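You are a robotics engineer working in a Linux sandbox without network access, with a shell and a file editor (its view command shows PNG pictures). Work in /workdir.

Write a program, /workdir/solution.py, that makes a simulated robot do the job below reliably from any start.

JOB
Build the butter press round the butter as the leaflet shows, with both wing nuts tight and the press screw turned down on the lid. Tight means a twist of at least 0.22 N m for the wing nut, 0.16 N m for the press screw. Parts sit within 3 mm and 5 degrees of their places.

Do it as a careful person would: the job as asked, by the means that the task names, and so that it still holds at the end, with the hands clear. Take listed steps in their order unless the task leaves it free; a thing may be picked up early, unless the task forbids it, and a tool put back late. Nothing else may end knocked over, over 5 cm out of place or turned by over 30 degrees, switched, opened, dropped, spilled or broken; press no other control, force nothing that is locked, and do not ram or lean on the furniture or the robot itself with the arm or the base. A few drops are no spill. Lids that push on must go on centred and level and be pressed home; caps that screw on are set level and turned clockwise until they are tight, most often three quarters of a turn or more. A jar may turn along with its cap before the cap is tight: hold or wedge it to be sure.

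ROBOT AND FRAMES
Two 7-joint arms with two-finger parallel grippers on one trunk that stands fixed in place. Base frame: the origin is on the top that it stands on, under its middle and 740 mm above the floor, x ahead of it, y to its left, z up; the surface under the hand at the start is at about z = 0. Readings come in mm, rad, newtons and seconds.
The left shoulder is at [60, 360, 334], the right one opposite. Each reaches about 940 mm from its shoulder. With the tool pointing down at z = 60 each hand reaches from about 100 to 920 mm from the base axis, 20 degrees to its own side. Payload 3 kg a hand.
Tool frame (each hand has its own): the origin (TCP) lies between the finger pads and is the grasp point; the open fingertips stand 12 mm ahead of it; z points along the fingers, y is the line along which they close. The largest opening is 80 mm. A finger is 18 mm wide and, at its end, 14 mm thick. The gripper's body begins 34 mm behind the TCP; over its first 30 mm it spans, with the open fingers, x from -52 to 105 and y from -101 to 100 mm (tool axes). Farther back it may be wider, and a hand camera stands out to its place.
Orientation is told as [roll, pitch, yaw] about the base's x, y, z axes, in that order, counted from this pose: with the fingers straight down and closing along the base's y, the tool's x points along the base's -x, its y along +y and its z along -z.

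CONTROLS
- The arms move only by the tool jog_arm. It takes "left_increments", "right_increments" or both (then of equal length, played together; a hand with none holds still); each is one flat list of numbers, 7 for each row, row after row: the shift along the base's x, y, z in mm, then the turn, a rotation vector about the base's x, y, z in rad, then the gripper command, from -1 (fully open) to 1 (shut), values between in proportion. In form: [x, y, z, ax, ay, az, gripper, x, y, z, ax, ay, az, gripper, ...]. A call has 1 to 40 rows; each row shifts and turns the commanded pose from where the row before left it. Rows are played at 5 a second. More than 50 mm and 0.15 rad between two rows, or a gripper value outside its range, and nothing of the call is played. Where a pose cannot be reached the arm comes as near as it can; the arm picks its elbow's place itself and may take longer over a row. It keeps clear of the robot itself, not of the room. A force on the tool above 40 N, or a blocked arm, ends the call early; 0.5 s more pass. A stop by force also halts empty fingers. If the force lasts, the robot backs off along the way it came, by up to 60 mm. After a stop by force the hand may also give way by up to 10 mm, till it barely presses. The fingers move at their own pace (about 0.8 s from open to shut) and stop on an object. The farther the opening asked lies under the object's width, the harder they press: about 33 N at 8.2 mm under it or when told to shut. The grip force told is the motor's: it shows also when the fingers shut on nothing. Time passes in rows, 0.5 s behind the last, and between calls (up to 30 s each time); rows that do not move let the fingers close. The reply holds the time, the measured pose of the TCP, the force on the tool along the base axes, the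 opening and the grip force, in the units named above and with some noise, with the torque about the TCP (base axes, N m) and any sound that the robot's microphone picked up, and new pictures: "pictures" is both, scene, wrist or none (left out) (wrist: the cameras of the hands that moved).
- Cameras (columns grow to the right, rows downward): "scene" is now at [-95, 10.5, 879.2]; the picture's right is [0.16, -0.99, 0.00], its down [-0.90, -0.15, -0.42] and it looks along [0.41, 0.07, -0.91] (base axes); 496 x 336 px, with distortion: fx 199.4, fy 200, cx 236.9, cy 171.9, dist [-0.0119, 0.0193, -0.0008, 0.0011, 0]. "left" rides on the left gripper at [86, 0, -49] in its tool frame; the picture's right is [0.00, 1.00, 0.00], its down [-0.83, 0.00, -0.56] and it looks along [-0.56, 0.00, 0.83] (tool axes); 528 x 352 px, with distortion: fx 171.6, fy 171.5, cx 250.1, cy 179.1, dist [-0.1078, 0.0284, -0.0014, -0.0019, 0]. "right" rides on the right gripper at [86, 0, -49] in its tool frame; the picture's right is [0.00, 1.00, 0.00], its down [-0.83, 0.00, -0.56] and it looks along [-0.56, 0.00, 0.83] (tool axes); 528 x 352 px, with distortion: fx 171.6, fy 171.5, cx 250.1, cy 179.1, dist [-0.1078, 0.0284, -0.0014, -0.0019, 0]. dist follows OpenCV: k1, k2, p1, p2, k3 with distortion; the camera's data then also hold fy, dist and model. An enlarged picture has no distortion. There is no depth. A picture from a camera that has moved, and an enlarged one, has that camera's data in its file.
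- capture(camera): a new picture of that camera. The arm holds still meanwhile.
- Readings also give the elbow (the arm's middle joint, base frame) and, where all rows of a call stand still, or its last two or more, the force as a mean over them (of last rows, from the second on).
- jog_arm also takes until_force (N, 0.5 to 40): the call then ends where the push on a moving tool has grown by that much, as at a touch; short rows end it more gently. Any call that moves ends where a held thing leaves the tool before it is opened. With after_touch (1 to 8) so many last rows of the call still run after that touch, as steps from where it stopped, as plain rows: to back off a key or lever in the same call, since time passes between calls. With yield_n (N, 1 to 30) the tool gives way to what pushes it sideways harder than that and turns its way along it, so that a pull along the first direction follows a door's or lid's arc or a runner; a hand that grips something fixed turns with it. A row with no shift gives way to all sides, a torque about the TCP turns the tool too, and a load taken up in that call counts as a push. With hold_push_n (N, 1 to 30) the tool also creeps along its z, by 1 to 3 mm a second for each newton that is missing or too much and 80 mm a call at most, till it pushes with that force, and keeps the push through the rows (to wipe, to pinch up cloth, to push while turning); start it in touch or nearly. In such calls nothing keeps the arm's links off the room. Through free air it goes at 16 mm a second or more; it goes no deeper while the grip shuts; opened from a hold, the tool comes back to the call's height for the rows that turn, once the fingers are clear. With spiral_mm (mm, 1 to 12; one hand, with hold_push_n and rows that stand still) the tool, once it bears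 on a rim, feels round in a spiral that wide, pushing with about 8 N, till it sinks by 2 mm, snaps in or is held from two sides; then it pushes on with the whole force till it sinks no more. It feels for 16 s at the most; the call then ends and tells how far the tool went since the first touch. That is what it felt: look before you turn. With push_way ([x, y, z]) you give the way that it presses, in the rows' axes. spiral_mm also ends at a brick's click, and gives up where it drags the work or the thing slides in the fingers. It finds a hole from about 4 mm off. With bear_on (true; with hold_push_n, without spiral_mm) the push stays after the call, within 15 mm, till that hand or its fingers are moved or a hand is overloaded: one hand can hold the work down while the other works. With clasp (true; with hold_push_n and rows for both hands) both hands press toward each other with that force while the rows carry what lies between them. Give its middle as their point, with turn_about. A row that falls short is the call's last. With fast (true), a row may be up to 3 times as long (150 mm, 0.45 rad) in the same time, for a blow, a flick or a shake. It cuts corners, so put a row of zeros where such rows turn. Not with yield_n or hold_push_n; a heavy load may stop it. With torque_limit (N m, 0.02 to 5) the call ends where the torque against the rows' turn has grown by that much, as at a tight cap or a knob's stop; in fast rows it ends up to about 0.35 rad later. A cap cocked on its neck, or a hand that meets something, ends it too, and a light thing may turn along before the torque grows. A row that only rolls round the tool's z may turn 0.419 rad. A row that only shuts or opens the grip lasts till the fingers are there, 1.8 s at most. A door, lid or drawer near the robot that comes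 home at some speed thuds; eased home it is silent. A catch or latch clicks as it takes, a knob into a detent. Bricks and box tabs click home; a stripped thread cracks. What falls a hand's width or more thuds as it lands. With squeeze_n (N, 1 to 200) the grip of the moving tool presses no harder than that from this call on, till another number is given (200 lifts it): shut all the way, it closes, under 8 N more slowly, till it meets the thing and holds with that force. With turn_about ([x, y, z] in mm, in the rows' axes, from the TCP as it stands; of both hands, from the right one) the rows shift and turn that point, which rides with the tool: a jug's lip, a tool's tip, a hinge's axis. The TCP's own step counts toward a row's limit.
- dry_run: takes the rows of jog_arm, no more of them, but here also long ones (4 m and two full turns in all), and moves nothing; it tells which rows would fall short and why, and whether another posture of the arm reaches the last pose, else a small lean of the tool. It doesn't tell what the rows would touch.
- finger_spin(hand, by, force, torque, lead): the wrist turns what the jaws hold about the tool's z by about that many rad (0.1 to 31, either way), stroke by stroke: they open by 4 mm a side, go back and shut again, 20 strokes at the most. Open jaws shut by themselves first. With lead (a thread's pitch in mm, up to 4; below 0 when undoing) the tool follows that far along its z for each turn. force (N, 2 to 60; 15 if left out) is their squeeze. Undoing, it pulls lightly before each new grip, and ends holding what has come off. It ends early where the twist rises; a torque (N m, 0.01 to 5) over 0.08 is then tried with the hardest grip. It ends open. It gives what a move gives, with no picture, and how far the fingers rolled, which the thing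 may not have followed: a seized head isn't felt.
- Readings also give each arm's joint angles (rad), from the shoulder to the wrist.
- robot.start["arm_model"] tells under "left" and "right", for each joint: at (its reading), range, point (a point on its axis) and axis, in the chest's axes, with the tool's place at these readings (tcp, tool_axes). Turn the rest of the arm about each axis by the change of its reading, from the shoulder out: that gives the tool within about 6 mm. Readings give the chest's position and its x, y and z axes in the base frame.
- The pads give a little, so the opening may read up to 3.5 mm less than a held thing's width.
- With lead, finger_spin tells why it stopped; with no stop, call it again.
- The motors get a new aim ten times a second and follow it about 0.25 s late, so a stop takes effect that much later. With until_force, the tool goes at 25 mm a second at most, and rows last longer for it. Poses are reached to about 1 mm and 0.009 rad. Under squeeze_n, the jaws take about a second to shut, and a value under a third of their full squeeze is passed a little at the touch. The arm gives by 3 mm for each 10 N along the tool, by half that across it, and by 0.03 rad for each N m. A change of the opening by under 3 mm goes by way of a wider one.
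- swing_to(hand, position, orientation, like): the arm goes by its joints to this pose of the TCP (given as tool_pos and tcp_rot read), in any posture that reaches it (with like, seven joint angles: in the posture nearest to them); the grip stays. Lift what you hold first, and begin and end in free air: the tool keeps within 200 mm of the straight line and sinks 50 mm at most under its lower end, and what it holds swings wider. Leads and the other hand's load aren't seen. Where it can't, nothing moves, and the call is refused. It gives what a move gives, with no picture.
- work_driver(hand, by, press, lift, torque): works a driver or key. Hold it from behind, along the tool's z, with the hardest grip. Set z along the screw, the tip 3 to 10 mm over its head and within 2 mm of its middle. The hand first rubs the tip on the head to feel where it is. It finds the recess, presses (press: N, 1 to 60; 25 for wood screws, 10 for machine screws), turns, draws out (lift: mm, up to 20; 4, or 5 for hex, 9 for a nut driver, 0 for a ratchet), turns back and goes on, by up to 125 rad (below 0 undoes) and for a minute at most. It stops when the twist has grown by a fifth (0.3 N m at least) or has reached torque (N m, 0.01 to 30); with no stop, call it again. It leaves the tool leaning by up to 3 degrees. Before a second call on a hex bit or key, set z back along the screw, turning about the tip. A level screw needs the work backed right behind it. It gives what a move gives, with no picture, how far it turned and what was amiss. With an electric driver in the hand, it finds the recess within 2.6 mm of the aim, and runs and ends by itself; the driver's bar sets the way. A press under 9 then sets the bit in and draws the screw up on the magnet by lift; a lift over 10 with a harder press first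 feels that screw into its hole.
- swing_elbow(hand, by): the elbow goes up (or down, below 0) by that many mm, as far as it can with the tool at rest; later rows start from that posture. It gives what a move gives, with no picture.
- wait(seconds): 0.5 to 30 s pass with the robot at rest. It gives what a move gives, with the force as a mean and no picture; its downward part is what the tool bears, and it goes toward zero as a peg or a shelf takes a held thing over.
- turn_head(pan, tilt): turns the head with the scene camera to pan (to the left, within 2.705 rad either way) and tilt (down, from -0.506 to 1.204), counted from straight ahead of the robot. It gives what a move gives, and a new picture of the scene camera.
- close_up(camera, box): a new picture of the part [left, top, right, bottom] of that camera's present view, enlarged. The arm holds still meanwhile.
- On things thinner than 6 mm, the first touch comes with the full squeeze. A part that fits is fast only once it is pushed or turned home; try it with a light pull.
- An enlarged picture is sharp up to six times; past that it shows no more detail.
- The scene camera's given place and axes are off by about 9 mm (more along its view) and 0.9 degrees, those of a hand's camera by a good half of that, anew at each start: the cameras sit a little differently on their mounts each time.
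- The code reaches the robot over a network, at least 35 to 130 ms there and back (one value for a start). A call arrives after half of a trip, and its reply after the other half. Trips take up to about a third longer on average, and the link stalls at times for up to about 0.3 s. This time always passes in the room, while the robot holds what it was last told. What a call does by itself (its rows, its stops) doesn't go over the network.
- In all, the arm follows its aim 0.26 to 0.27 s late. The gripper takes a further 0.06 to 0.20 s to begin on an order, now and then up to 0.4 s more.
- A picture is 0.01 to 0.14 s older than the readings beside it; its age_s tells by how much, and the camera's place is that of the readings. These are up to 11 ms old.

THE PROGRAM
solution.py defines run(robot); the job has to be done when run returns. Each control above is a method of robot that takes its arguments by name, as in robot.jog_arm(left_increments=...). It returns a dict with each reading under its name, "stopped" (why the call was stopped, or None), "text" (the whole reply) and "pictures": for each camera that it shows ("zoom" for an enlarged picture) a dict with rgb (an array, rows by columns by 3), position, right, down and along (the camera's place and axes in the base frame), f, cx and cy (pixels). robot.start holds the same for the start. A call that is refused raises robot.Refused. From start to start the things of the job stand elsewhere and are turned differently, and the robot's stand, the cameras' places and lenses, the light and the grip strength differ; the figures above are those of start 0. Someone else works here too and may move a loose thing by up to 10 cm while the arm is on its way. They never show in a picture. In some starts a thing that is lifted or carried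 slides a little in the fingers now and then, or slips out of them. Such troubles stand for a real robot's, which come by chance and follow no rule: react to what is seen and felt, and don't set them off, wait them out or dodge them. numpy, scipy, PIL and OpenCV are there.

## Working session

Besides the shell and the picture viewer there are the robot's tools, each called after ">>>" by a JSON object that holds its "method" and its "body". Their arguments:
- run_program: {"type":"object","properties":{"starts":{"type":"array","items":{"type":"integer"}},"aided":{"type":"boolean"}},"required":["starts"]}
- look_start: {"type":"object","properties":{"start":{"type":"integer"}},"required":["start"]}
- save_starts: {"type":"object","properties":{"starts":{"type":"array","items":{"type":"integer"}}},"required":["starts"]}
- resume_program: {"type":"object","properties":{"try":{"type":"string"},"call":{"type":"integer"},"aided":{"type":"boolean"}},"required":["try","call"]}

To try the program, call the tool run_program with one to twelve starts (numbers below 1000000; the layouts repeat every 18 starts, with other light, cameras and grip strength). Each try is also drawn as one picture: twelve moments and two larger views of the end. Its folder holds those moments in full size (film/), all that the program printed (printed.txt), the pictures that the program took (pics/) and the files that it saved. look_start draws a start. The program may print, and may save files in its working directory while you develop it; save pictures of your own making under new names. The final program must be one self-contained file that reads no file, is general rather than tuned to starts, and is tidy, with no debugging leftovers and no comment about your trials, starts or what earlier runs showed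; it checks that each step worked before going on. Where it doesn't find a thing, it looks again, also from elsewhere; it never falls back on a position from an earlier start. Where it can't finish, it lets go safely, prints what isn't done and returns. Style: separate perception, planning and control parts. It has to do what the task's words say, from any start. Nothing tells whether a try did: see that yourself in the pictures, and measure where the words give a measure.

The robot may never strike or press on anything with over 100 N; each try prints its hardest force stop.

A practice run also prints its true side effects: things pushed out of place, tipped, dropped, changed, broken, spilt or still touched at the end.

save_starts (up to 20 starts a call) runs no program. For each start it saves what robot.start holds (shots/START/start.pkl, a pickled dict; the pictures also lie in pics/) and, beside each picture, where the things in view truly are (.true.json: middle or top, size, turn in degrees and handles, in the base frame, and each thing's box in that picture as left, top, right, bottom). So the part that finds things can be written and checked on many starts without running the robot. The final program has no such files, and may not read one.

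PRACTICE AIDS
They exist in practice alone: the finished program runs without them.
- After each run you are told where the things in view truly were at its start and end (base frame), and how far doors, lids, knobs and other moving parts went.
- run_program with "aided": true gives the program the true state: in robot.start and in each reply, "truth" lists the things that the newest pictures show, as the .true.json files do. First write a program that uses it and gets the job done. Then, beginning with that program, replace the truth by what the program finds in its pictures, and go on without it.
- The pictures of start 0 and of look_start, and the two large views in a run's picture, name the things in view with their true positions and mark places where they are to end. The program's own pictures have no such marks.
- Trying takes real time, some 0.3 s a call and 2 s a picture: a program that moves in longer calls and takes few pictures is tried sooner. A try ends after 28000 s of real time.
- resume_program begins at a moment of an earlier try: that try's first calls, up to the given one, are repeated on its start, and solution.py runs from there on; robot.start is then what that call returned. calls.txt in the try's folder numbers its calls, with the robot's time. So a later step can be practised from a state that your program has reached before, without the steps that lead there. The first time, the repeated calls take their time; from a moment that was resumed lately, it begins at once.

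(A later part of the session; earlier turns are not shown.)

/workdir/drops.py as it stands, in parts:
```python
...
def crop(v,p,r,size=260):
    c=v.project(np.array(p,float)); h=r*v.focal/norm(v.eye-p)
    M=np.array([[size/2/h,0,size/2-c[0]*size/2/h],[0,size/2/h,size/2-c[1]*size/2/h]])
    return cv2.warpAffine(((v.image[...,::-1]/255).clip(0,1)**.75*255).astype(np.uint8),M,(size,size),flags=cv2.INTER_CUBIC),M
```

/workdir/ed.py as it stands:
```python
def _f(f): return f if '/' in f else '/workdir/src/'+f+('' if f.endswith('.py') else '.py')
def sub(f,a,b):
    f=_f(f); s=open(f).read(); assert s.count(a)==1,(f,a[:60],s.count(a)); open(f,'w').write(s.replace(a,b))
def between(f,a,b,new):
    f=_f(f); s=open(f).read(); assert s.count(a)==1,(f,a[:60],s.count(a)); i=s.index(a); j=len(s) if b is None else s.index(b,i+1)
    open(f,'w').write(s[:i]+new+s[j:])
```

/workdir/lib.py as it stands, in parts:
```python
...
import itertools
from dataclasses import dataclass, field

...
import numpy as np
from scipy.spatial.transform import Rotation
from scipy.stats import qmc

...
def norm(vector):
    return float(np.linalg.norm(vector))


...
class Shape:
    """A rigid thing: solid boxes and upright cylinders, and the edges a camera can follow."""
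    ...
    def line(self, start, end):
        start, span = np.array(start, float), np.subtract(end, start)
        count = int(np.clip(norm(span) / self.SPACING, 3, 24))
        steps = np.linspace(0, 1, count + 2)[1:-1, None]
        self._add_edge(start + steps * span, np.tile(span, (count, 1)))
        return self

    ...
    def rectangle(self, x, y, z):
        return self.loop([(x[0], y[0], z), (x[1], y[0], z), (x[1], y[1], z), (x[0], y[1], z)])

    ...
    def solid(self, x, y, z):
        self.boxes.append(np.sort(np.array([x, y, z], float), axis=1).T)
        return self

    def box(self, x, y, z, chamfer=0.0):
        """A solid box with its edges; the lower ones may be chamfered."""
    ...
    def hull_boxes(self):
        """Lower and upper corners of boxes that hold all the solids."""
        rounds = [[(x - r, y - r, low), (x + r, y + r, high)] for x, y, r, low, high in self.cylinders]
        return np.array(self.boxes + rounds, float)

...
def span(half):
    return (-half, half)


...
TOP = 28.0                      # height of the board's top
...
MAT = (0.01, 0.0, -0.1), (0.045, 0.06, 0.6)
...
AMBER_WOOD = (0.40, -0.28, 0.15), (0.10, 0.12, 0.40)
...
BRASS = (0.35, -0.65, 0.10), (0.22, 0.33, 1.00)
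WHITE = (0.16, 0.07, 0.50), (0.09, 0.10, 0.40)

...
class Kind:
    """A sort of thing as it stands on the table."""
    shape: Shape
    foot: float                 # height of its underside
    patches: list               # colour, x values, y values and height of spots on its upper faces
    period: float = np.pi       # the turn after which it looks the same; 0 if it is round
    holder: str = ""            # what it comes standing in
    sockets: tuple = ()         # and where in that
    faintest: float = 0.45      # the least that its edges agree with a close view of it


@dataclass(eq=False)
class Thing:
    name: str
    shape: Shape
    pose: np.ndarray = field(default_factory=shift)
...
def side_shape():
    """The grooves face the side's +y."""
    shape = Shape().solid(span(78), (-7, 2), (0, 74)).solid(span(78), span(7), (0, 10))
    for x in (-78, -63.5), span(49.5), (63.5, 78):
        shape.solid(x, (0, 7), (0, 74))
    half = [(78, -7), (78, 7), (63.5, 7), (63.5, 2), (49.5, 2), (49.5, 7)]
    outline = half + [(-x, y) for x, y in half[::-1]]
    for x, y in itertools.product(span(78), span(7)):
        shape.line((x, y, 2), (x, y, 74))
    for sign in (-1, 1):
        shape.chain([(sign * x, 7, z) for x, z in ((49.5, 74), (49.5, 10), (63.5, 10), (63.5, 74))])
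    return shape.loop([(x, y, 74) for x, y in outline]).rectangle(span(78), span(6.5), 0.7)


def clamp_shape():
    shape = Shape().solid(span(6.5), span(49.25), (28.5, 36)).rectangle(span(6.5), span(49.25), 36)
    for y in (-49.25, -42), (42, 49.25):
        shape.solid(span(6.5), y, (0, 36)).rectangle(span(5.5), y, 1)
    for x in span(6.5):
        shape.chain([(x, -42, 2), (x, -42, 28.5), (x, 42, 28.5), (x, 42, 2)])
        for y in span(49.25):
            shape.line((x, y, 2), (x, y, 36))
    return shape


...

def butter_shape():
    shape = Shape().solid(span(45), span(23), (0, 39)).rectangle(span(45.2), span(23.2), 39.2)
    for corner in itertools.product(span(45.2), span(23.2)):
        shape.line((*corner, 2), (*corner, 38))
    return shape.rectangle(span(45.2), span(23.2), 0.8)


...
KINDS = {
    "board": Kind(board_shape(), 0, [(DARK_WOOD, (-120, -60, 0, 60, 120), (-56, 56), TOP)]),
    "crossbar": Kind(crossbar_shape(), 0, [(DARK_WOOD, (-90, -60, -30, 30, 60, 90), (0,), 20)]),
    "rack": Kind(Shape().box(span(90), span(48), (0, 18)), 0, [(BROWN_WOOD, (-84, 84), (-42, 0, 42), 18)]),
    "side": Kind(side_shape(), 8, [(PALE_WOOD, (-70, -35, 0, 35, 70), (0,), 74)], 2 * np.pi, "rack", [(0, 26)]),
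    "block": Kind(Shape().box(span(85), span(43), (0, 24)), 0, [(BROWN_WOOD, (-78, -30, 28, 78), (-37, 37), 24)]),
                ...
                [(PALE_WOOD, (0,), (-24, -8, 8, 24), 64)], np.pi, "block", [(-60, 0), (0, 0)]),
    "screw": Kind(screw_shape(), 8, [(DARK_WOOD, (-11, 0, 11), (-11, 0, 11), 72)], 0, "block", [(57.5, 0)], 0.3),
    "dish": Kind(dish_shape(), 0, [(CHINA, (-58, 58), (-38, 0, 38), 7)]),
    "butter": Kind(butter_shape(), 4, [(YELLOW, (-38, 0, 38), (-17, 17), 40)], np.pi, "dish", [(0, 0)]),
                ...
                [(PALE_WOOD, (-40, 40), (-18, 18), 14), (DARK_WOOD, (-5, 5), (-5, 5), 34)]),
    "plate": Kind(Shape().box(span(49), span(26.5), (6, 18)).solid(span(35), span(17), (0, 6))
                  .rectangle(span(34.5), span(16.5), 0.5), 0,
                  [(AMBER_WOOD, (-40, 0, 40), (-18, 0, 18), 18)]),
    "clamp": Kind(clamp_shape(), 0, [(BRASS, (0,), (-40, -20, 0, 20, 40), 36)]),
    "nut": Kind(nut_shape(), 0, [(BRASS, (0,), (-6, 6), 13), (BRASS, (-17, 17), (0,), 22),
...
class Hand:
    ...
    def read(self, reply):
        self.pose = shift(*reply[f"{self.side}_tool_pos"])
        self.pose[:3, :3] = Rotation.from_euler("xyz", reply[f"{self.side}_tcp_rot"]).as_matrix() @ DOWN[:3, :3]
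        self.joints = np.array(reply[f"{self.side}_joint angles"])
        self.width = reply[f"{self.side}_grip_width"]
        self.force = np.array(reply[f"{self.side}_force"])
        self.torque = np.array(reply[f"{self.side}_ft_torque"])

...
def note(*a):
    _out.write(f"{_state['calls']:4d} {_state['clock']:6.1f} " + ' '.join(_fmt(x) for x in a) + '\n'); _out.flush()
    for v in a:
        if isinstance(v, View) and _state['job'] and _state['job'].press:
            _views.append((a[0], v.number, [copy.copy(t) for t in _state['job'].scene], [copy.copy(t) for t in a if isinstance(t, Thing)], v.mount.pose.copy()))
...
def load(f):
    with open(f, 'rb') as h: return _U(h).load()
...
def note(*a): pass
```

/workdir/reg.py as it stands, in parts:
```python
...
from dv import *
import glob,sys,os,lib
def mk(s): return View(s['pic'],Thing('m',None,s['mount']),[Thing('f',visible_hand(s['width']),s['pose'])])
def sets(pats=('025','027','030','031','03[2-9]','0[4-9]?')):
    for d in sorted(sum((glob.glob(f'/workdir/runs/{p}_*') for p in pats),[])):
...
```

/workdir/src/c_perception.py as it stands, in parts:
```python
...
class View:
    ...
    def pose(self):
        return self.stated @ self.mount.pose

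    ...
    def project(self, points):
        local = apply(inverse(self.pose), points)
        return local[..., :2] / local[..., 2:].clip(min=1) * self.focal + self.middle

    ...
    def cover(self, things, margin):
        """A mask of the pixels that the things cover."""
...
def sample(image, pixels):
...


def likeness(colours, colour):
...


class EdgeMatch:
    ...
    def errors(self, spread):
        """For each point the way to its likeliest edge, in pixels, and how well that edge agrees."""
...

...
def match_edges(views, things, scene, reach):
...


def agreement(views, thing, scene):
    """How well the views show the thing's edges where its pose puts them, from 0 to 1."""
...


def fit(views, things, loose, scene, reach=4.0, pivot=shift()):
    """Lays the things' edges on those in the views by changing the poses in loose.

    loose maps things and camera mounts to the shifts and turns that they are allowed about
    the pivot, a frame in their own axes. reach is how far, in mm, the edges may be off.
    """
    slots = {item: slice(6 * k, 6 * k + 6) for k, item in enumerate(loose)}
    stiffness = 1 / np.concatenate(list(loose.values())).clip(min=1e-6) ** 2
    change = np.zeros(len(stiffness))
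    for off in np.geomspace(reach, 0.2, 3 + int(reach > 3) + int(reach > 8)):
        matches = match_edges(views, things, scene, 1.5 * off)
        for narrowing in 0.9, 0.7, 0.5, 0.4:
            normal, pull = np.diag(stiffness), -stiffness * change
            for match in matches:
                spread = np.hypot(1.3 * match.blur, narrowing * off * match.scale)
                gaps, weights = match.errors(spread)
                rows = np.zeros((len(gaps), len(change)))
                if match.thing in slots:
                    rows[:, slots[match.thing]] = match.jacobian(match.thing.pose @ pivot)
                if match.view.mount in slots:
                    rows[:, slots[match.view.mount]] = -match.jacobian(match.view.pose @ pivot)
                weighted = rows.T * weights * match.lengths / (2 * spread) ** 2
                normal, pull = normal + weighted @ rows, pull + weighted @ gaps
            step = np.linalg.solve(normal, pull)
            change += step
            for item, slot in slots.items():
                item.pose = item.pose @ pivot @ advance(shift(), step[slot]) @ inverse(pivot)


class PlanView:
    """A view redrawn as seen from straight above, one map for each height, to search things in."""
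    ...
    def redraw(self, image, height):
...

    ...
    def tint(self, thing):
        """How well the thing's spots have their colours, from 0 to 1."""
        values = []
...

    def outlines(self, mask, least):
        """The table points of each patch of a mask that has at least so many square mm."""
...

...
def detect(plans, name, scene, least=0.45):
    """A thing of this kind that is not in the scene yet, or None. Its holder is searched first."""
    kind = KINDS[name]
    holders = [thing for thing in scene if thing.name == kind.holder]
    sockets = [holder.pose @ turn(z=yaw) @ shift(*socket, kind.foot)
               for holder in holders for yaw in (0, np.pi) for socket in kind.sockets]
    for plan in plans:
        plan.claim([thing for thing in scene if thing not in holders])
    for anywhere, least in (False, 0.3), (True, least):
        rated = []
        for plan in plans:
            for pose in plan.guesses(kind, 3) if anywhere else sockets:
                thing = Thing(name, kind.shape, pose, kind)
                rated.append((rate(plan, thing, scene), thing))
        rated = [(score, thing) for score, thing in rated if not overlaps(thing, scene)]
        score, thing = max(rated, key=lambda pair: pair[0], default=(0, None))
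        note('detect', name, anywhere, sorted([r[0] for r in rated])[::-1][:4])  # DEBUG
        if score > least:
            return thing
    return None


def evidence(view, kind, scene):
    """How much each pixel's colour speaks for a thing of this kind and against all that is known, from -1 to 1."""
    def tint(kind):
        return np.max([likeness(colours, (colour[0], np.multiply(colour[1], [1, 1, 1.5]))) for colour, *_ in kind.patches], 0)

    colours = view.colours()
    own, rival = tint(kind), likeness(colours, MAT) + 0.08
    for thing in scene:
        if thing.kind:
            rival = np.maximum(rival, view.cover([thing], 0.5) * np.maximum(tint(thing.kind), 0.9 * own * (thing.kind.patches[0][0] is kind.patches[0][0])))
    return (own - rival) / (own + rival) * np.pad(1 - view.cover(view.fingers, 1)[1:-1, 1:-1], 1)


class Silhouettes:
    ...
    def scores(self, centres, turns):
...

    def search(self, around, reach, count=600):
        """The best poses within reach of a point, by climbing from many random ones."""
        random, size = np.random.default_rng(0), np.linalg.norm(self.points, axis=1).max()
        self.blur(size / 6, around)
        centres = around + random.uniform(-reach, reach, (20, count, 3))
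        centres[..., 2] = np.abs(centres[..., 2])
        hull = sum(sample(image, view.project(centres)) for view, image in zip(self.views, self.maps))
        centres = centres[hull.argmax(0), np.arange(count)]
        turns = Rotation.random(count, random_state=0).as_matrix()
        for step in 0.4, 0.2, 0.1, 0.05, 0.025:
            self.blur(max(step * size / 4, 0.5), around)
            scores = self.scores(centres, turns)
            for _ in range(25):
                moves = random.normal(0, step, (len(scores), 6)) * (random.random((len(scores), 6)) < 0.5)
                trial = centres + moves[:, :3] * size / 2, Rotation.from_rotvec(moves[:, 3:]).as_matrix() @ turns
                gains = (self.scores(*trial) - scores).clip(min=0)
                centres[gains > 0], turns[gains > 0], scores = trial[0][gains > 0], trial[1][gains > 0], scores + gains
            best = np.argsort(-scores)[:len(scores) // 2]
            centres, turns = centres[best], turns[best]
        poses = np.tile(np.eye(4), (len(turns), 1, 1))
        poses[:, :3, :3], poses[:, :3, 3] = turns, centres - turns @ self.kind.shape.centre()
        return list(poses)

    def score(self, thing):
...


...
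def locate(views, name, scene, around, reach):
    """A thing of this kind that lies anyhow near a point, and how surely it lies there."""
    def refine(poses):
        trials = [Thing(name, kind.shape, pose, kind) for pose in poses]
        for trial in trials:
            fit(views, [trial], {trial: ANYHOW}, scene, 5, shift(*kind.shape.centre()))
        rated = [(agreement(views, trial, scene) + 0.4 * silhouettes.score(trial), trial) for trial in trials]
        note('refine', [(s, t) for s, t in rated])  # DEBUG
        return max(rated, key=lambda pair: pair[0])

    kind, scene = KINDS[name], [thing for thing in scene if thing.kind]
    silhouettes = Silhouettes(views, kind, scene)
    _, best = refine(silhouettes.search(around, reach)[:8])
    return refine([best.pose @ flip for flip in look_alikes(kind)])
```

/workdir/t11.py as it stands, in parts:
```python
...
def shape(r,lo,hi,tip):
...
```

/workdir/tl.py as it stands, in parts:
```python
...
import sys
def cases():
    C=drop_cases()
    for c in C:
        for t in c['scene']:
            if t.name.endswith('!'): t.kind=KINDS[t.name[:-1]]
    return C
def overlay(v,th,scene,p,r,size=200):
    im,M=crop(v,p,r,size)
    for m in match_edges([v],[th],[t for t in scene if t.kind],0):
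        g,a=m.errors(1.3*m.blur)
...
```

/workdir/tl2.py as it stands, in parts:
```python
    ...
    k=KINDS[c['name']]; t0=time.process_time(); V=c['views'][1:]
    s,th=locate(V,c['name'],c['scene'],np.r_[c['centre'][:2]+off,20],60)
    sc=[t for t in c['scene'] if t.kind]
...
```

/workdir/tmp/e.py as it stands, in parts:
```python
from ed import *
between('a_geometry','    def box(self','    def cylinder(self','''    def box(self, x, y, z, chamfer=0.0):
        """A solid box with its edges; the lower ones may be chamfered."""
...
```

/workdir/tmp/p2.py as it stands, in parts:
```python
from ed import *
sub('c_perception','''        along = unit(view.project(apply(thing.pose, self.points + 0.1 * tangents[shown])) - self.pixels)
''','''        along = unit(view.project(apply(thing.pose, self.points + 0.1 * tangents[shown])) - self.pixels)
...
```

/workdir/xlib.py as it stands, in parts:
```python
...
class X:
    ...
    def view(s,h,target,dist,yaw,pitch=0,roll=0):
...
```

View /workdir/tmp/b.png

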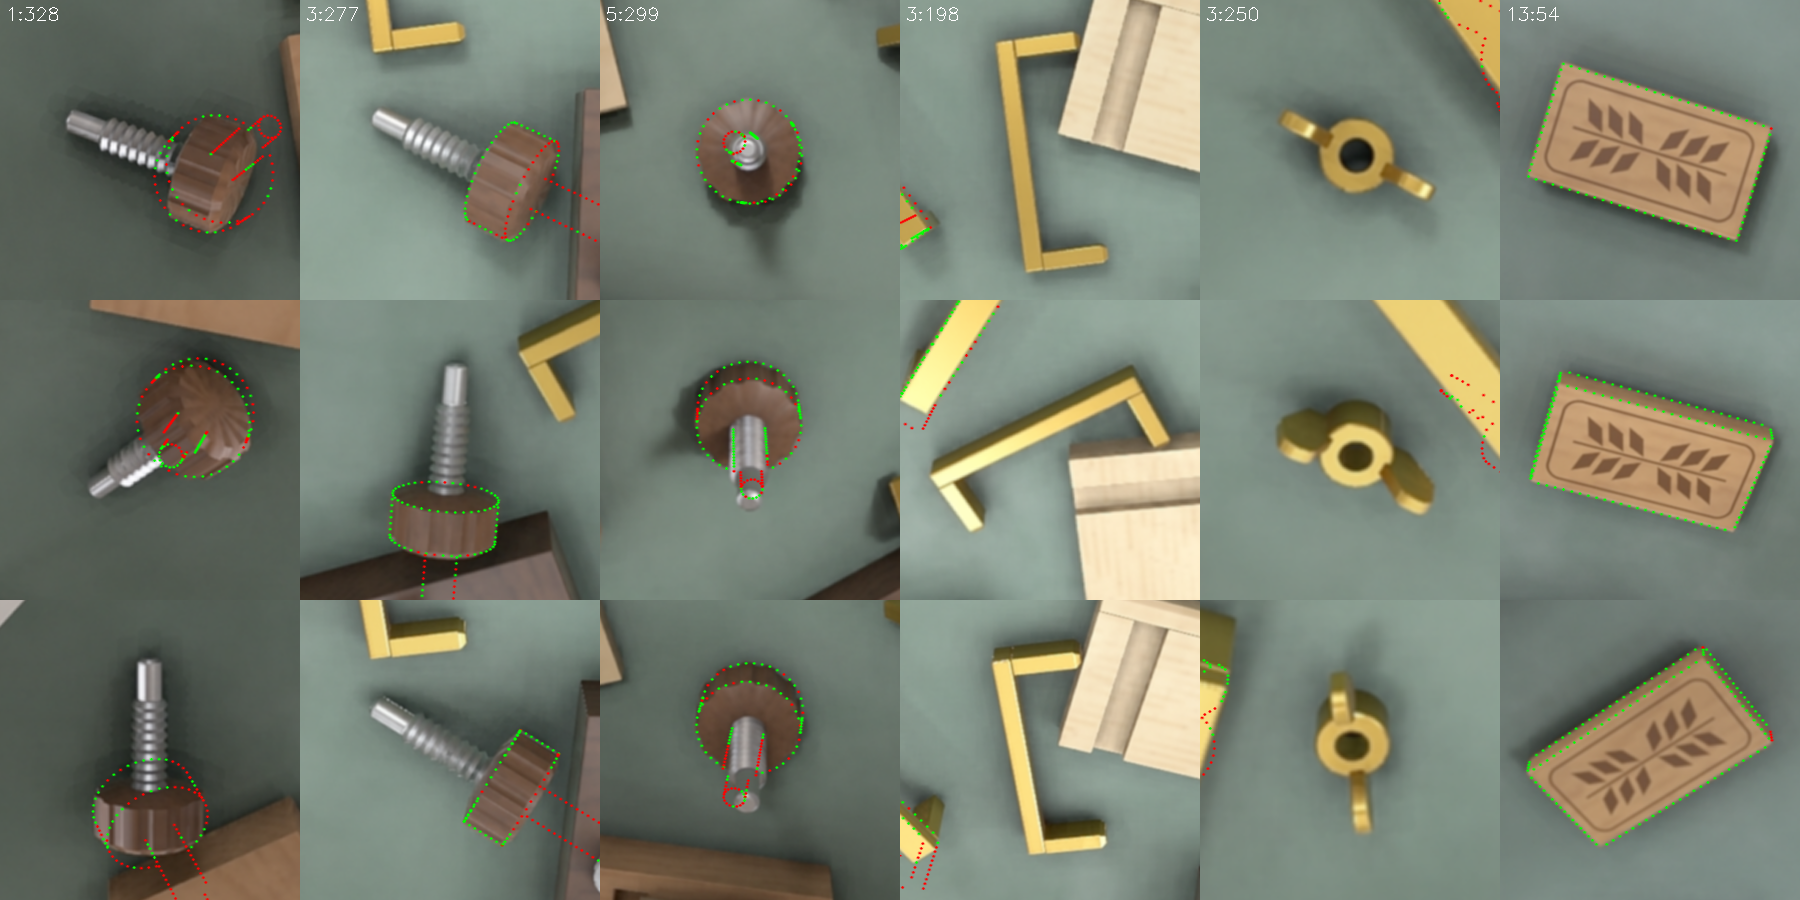

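View /workdir/tmp/a.png

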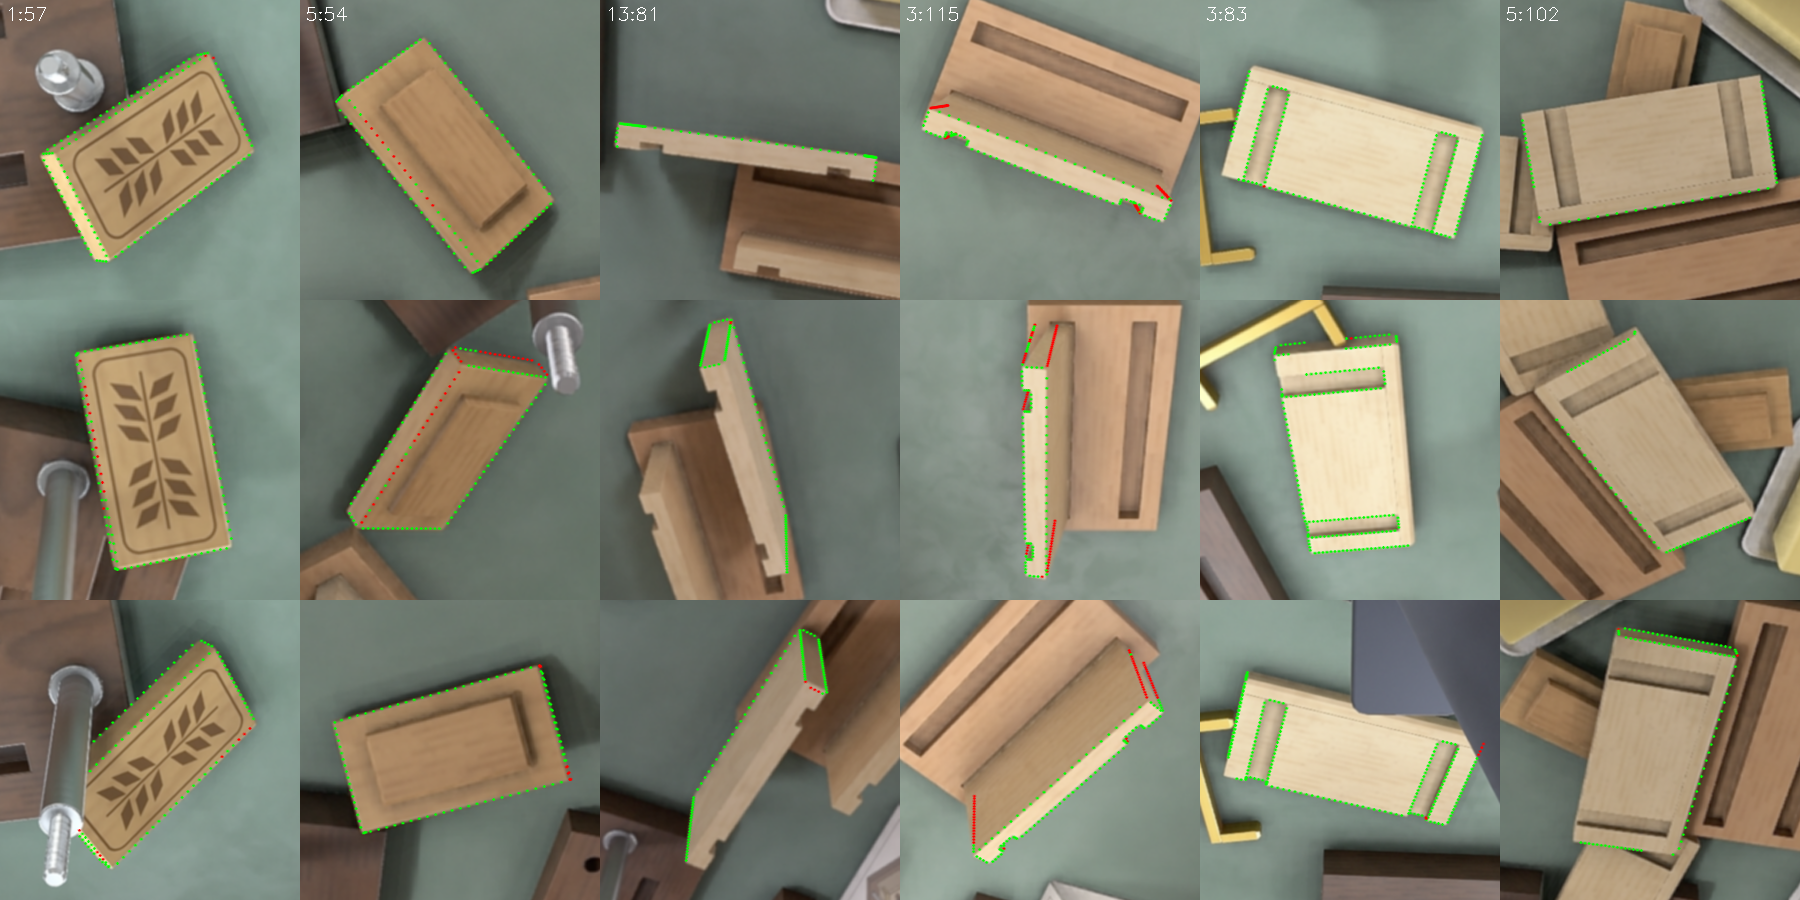

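```bash
cd /workdir; python - <<'E'
from ed import *
sub('b_kit',"WHITE = (0.16","STEEL = (0.14, 0.07, 0.10), (0.06, 0.07, 0.50)\nWHITE = (0.16")
sub('b_kit',"""    faintest: float = 0.45      # the least that its edges agree with a close view of it
""","""    faintest: float = 0.45      # the least that its edges agree with a close view of it
    trim: tuple = ()            # its other colours

    @property
    def colours(self):
        return [colour for colour, *_ in self.patches] + list(self.trim)
""")
sub('b_kit',"(-56, 56), TOP)]),","(-56, 56), TOP)], trim=[STEEL]),")
sub('b_kit',"(0,), 20)]),","(0,), 20)], trim=[BRASS]),")
sub('b_kit',"""(-11, 0, 11), 72)], 0, "block", [(57.5, 0)], 0.3),""","""(-11, 0, 11), 72)], 0, "block", [(57.5, 0)],
                  faintest=0.3, trim=[STEEL]),""")
sub('b_kit',"span(6.5), 0.7)","span(6.5), 0.1)")
sub('b_kit',"span(16.5), 0.5), 0,","span(16.5), 0.1), 0,")
sub('b_kit',"rectangle(span(5.5), y, 1)","rectangle(span(5.5), y, 0.1)")
sub('b_kit',"span(23.2), 0.8)","span(23.2), 0.8)")
between('c_perception',"    def tint(kind):","    return (own - rival)","""    def tint(palette):
        return np.max([likeness(colours, (mean, np.multiply(spread, [1, 1, 1.5]))) for mean, spread in palette], axis=0)

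    colours = view.colours()
    own, rival = tint(kind.colours), likeness(colours, MAT) + 0.08
    for thing in scene:
        rival = np.maximum(rival, view.cover([thing], 0.5) * tint(thing.kind.colours))
""")
sub('c_perception',"def fit(views, things, loose,",'''def support(views, thing, scene):
    """Unlike agreement, this grows with the number of edges that are seen to fit."""
    matches = match_edges(views, [thing], scene, 0)
    return sum((m.errors(1.3 * m.blur)[1] - 0.4) @ m.lengths for m in matches) / len(views) / len(thing.shape.points)


def fit(views, things, loose,''')
sub('c_perception',"(agreement(views, trial, scene) + 0.4 * silhouettes.score(trial), trial)","(support(views, trial, scene) + 0.15 * silhouettes.score(trial), trial)")
E
cat > tmp/p.py <<'E'
import re
s=open('/workdir/tl.py').read()
s=s.replace("""        for t in c['scene']:
            if t.name.endswith('!'): t.kind=KINDS[t.name[:-1]]
""","""        for t in c['scene']:
            if t.name.endswith('!'):
                t.kind=KINDS[t.name[:-1]]
                for p in POSES.values():
                    if p[0]==t.name[:-1] and norm(p[1]-t.pose[:3,3])<2: t.shape,t.pose=t.kind.shape,p[2]; break
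""").replace("def cases():","import glob\nPOSES={f:pickle.load(open(f,'rb')) for f in glob.glob('/workdir/tmp/ov/*.pkl')}\ndef cases():")
open('/workdir/tl.py','w').write(s)
s=open('/workdir/tl2.py').read()
s+="""    if e<4: pickle.dump((c['name'],c['centre'],th.pose),open(f"tmp/ov/{c['id']}.pkl",'wb'))\n"""
open('/workdir/tl2.py','w').write(s)
E
python tmp/p.py; ./tl2 >/dev/null; ./tl2 | grep -E "BAD|screw|side|plate|end"
```

```text
clamp  3:198   6s 0.25 ag 0.71 err 83.1 tilt 90/2 0.05@172 BAD
end    13:130  6s 0.16 ag 0.93 err 0.9 tilt 0/1 0.16@179 0.13@90 
end    13:153  5s 0.40 ag 0.82 err 1.4 tilt 90/90 0.32@92 0.31@89 
end    1:136   5s 0.22 ag 0.95 err 1.2 tilt 0/0 0.19@180 0.18@91 
end    1:162   5s 0.18 ag 0.89 err 1.4 tilt 0/0 0.18@180 0.15@90 
end    3:142   7s 0.25 ag 0.90 err 1.7 tilt 0/0 0.22@180 0.20@90 
end    3:172   6s 0.31 ag 0.78 err 1.0 tilt 180/180 0.21@0 0.15@90 
end    5:128   5s 0.31 ag 0.83 err 1.2 tilt 77/77 0.25@91 0.25@90 
end    5:152   5s 0.28 ag 0.88 err 1.0 tilt 90/90 0.21@0 0.21@90 
end    8:133   6s 0.31 ag 0.79 err 1.5 tilt 47/47 0.24@133 0.21@89 
end    8:157   5s 0.35 ag 0.78 err 1.1 tilt 74/74 0.31@105 0.24@92 
end    9:131   5s 0.15 ag 0.80 err 1.3 tilt 0/2 0.13@178 0.13@90 
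end    9:154   5s 0.18 ag 0.84 err 1.6 tilt 0/0 0.15@180 0.13@93 
nut    3:250   5s 0.02 ag 0.26 err 50.2 tilt 0/137 -0.02@42 BAD
nut    5:271   5s 0.07 ag 0.36 err 33.6 tilt 0/114 -0.01@57 BAD
plate  13:54   7s 0.34 ag 0.64 err 4.8 tilt 0/180 0.34@0 BAD
plate  1:57    5s 0.29 ag 0.82 err 1.1 tilt 35/36 0.27@144 
plate  3:55    5s 0.34 ag 0.86 err 0.9 tilt 0/1 0.31@179 
plate  5:54    5s 0.33 ag 0.66 err 0.6 tilt 148/147 0.31@33 
plate  8:55    6s 0.34 ag 0.86 err 1.5 tilt 0/0 0.34@180 
plate  9:54    6s 0.33 ag 0.90 err 1.0 tilt 4/4 0.29@176 
screw  13:319  5s 0.14 ag 0.57 err 2.6 tilt 0/3 -0.17@177 
screw  1:328   5s 0.35 ag 0.65 err 0.6 tilt 72/72 -0.28@115 
screw  3:277   5s 0.33 ag 0.64 err 1.2 tilt 72/71 -0.21@108 
screw  5:299   5s 0.34 ag 0.65 err 1.2 tilt 180/179 -0.14@2 
screw  8:283   6s 0.31 ag 0.60 err 0.9 tilt 72/71 -0.24@114 
screw  9:316   5s 0.12 ag 0.51 err 2.1 tilt 3/2 -0.12@176 
side   13:104  6s 0.32 ag 0.80 err 1.9 tilt 107/106 0.28@74 0.24@106 
side   13:81   6s 0.21 ag 0.84 err 1.6 tilt 0/0 0.14@180 0.13@1 
side   1:109   5s 0.24 ag 0.87 err 1.0 tilt 17/17 0.21@163 0.15@163 
side   1:85    5s 0.19 ag 0.82 err 0.9 tilt 0/0 0.12@179 0.11@1 
side   3:115   6s 0.18 ag 0.82 err 0.8 tilt 15/15 0.11@166 0.09@15 
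side   3:83    6s 0.46 ag 0.88 err 1.5 tilt 90/90 0.38@91 0.29@90 
side   5:102   5s 0.47 ag 0.84 err 0.4 tilt 87/86 0.45@93 0.34@86 
side   5:78    5s 0.40 ag 0.85 err 0.8 tilt 97/97 0.39@83 0.30@97 
side   8:107   5s 0.18 ag 0.76 err 1.1 tilt 0/0 0.12@180 0.10@180 
side   8:82    5s 0.47 ag 0.86 err 1.2 tilt 101/100 0.39@81 0.31@100 
side   9:106   6s 0.25 ag 0.85 err 0.5 tilt 15/14 0.18@166 0.16@14 
side   9:83    6s 0.29 ag 0.75 err 1.2 tilt 113/112 0.25@69 0.21@112 
```

```bash
cd /workdir; python - <<'E'
from ed import *
sub('c_perception',"""            best = np.argsort(-scores)[:len(scores) // 2]
""","""            features = np.c_[centres / size, turns.reshape(-1, 9) / 2]
            outdone = ((cdist(features, features) < 0.25) & (scores[:, None] < scores)).any(1)
            best = np.argsort(outdone - scores)[:len(scores) // 2]
""")
sub('a_geometry',"from scipy.spatial.transform import Rotation\n","from scipy.spatial.distance import cdist\nfrom scipy.spatial.transform import Rotation\n")
sub('c_perception',"silhouettes.search(around, reach)[:8]","silhouettes.search(around, reach)[:12]")
sub('b_kit',"def butter_shape():",'''def plate_shape():
    shape = Shape().box(span(49), span(26.5), (6, 18)).solid(span(35), span(17), (0, 6))
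    for sign in (-1, 1):        # the border of its pattern
        shape.line((-37, sign * 21.5, 18), (37, sign * 21.5, 18)).line((sign * 44, -14, 18), (sign * 44, 14, 18))
    return shape.rectangle(span(34.5), span(16.5), 0.1)


def butter_shape():''')
between('b_kit','    "plate": Kind(','    "clamp": Kind','    "plate": Kind(plate_shape(), 0, [(AMBER_WOOD, (-40, 0, 40), (-18, 0, 18), 18)]),\n')
E
./tl2 | grep -E "BAD|plate|butter|nut|lid"; python ov 13:54 1:57 5:54 3:198 9:290 8:313
```

```text
butter 13:346  7s 0.26 ag 0.66 err 1.6 tilt 0/4 0.25@176 0.14@75 
butter 1:355   6s 0.24 ag 0.63 err 1.0 tilt 180/4 0.24@176 0.15@82 
butter 3:304   8s 0.27 ag 0.68 err 1.3 tilt 5/4 0.25@176 0.11@94 
butter 8:313   7s 0.27 ag 0.73 err 0.8 tilt 35/33 0.24@147 0.14@114 
butter 9:342   6s 0.26 ag 0.67 err 1.5 tilt 0/4 0.25@176 0.12@84 
lid    13:232  7s 0.25 ag 0.67 err 0.9 tilt 126/126 -0.18@58 
lid    1:248   6s 0.36 ag 0.83 err 1.1 tilt 0/1 0.13@174 
lid    3:222   7s 0.39 ag 0.89 err 1.0 tilt 0/0 0.14@173 
lid    5:238   6s 0.35 ag 0.79 err 0.5 tilt 0/0 0.13@178 
lid    8:227   6s 0.36 ag 0.80 err 1.2 tilt 0/0 0.09@177 
lid    9:226   6s 0.31 ag 0.72 err 0.9 tilt 0/0 0.11@178 
nut    13:260  7s 0.32 ag 0.78 err 0.8 tilt 0/2 0.18@178 
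nut    13:292  7s 0.34 ag 0.79 err 1.1 tilt 0/1 0.15@177 
nut    1:276   5s 0.36 ag 0.84 err 1.6 tilt 0/1 0.17@177 
nut    1:304   6s 0.33 ag 0.81 err 1.2 tilt 0/1 0.20@177 
nut    3:250   7s 0.02 ag 0.27 err 46.6 tilt 0/73 -0.00@105 BAD
nut    5:271   7s 0.07 ag 0.32 err 29.5 tilt 0/72 0.07@106 BAD
nut    8:256   7s 0.35 ag 0.82 err 1.2 tilt 0/1 0.19@177 
nut    9:253   6s 0.28 ag 0.74 err 2.1 tilt 0/2 0.16@176 
nut    9:290   6s 0.26 ag 0.63 err 0.7 tilt 90/89 -0.01@90 
plate  13:54   6s 0.37 ag 0.82 err 1.5 tilt 0/0 0.17@167 
plate  1:57    6s 0.33 ag 0.81 err 1.0 tilt 35/36 0.12@142 
plate  3:55    6s 0.40 ag 0.87 err 0.9 tilt 0/0 0.28@179 
plate  5:54    6s 0.30 ag 0.66 err 0.6 tilt 148/147 0.22@33 
plate  8:55    7s 0.39 ag 0.85 err 1.6 tilt 0/0 0.13@173 
plate  9:54    8s 0.38 ag 0.89 err 0.9 tilt 4/4 0.15@174 
side   3:115   6s 0.11 ag 0.61 err 9.0 tilt 15/1 0.09@180 0.07@0 BAD
```

View /workdir/tmp/a.png

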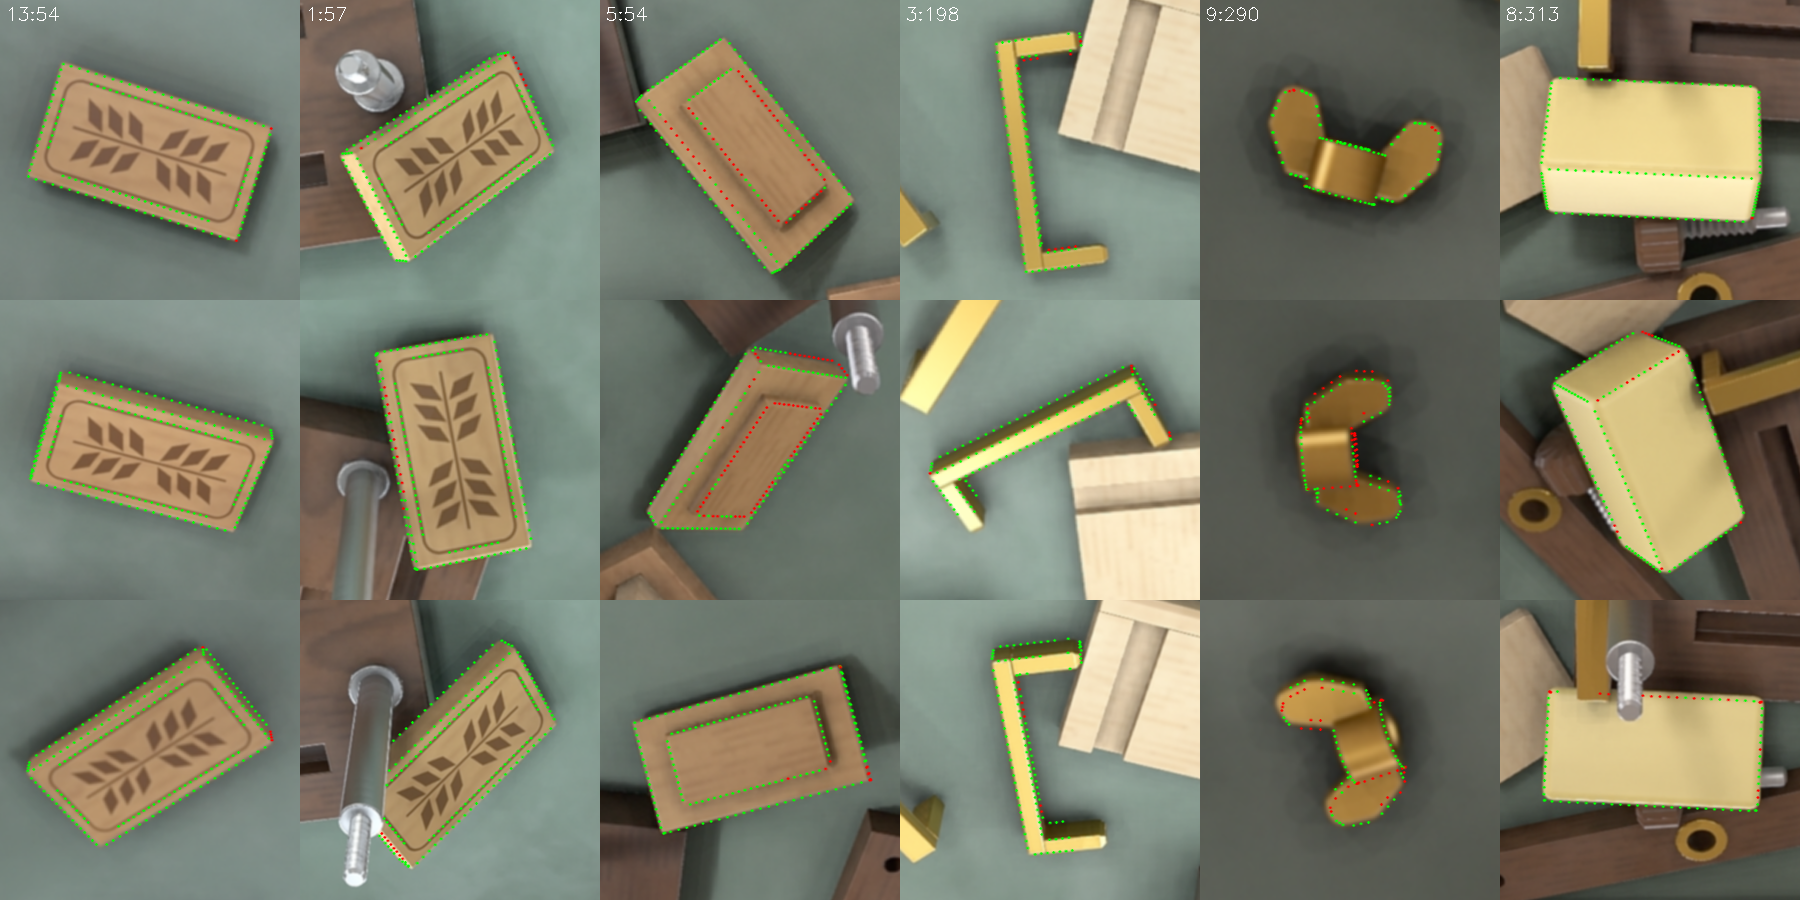

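```bash
cd /workdir; python - <<'E'
from ed import *
sub('c_perception',"""    for thing in scene:
        rival = np.maximum(rival, view.cover([thing], 0.5) * tint(thing.kind.colours))
""","""    for thing in scene:
        rival = np.maximum(rival, view.cover([thing], margin) * (tint(thing.kind.colours) if thing.kind else own))
""")
sub('c_perception',"def evidence(view, kind, scene):","def evidence(view, kind, scene, margin=0.5):")
sub('c_perception',"""    kind, scene = KINDS[name], [thing for thing in scene if thing.kind]
""","""    kind = KINDS[name]
""")
open('src/c_perception.py','a').write('''

def suspects(plans, name, scene, last_seen):
    """Points at which the views show unexplained patches of a thing's colours, the likeliest first."""
    kind, rated, points = replace(KINDS[name], trim=()), [], []
    sizes = np.ptp(kind.shape.hull_boxes(), axis=1)
    usual = (sizes * np.roll(sizes, 1, axis=1)).sum() / 2       # the mean area of its silhouette
    for plan in plans:
        for patch in plan.outlines(plan.redraw(evidence(plan.view, kind, scene, 3), 14) > 0.3, usual / 12):
            point = np.r_[patch.mean(0), 20]
            rated.append((abs(np.log(len(patch) * plan.CELL ** 2 / usual)) + norm((point - last_seen)[:2]) / 130, point))
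    for cost, point in sorted(rated, key=lambda pair: pair[0]):
        if cost < 4.5 and all(norm(point - other) > 45 for other in points):
            note('  suspect', cost, point)  # DEBUG
            points.append(point)
    return points
''')
sub('a_geometry',"import dataclass, field","import dataclass, field, replace")
E
sed -i "s/s,th=locate(V,c\['name'\],c\['scene'\]/s,th=locate(V,c['name'],[t for t in c['scene'] if t.kind or t.name=='leaflet']/" tl2.py
python build.py
cat > tl3.py <<'E'
from tl import *
import lib
L=[]
lib.note=lambda *a: L.append(a[1])
for c in cases():
    L.clear(); sc=[t for t in c['scene'] if t.kind or t.name=='leaflet']
    P=suspects([PlanView(c['views'][0])],c['name'],sc,c['at'])
    d=[int(norm((p-c['centre'])[:2])) for p in P]
    if not d or d[0]>25 or len(d)>2: print(c['name'],c['id'],c['centre'],d,np.round(L,1))
E
./py tl3.py
```

```text
nut 1:304 [ 372. -301.   11.] [3, 188, 161, 288, 228, 352] [0.6 2.4 2.9 3.1 3.4 4.3]
screw 1:328 [ 469. -322.   15.] [25, 193, 251] [1.1 2.7 4.5]
end 13:130 [ 450. -238.   40.] [0, 249, 200] [1.7 2.3 3.8]
clamp 13:176 [ 230. -170.    7.] [7, 290, 338] [0.2 2.6 3.8]
clamp 13:199 [134.  45.  18.] [19, 46, 416, 392] [2.5 2.9 3.5 3.7]
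clamp 3:198 [ 181. -111.    7.] [13, 76, 354] [0.7 1.2 2.5]
lid 3:222 [ 332. -285.   17.] [3, 354, 263, 300] [0.4 3.1 4.2 4.5]
nut 3:250 [ 224. -211.   11.] [5, 43, 249] [0.6 0.7 3.1]
side 5:102 [372. 343.  28.] [36] [0.9]
nut 5:271 [ 272. -127.   11.] [29, 291, 152] [1.5 3.8 3.9]
screw 5:299 [ 353. -173.   36.] [5, 222, 378] [1.  2.6 3.3]
clamp 8:204 [325. -51.  46.] [14, 47, 278] [0.9 3.1 4. ]
nut 8:256 [ 293. -217.   11.] [3, 241, 393] [0.7 3.3 4.1]
clamp 9:178 [ 341. -195.   18.] [3, 314, 400] [0.2 3.1 3.8]
lid 9:226 [ 368. -282.   17.] [2, 373, 236] [0.3 3.8 4.1]
nut 9:253 [ 219. -231.   11.] [3, 349, 255] [0.1 3.3 3.3]
nut 9:290 [ 264. -272.    9.] [261] [3.7]
```

```bash
cd /workdir; cat > tmp/d4.py <<'E'
from tl import *
ims=[]
for c in cases():
    if c['id'] in ('9:290','13:199','5:271','13:130'):
        v=c['views'][0]; k=replace(KINDS[c['name']],trim=()); sc=[t for t in c['scene'] if t.kind or t.name=='leaflet']
        e=evidence(v,k,sc,3); im,M=crop(v,c['centre'],90,300)
        ims.append(np.vstack([im,cv2.cvtColor(cv2.warpAffine(((e+1)*127).astype(np.uint8),M,(300,300)),cv2.COLOR_GRAY2BGR)]))
        print(c['id'],sample(v.colours(),v.project(c['centre'][None])))
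cv2.imwrite('tmp/a.png',np.hstack(ims))
E
./py tmp/d4.py
```

```text
13:130 [[[ 0.28556067 -0.14944763  0.33437595]]]
13:199 [[[ 0.13846172 -0.09340274  0.798086  ]]]
5:271 [[[ 0.62804335 -0.8130736  -1.4778042 ]]]
9:290 [[[-0.00731039  0.01583767  0.20167589]]]
```

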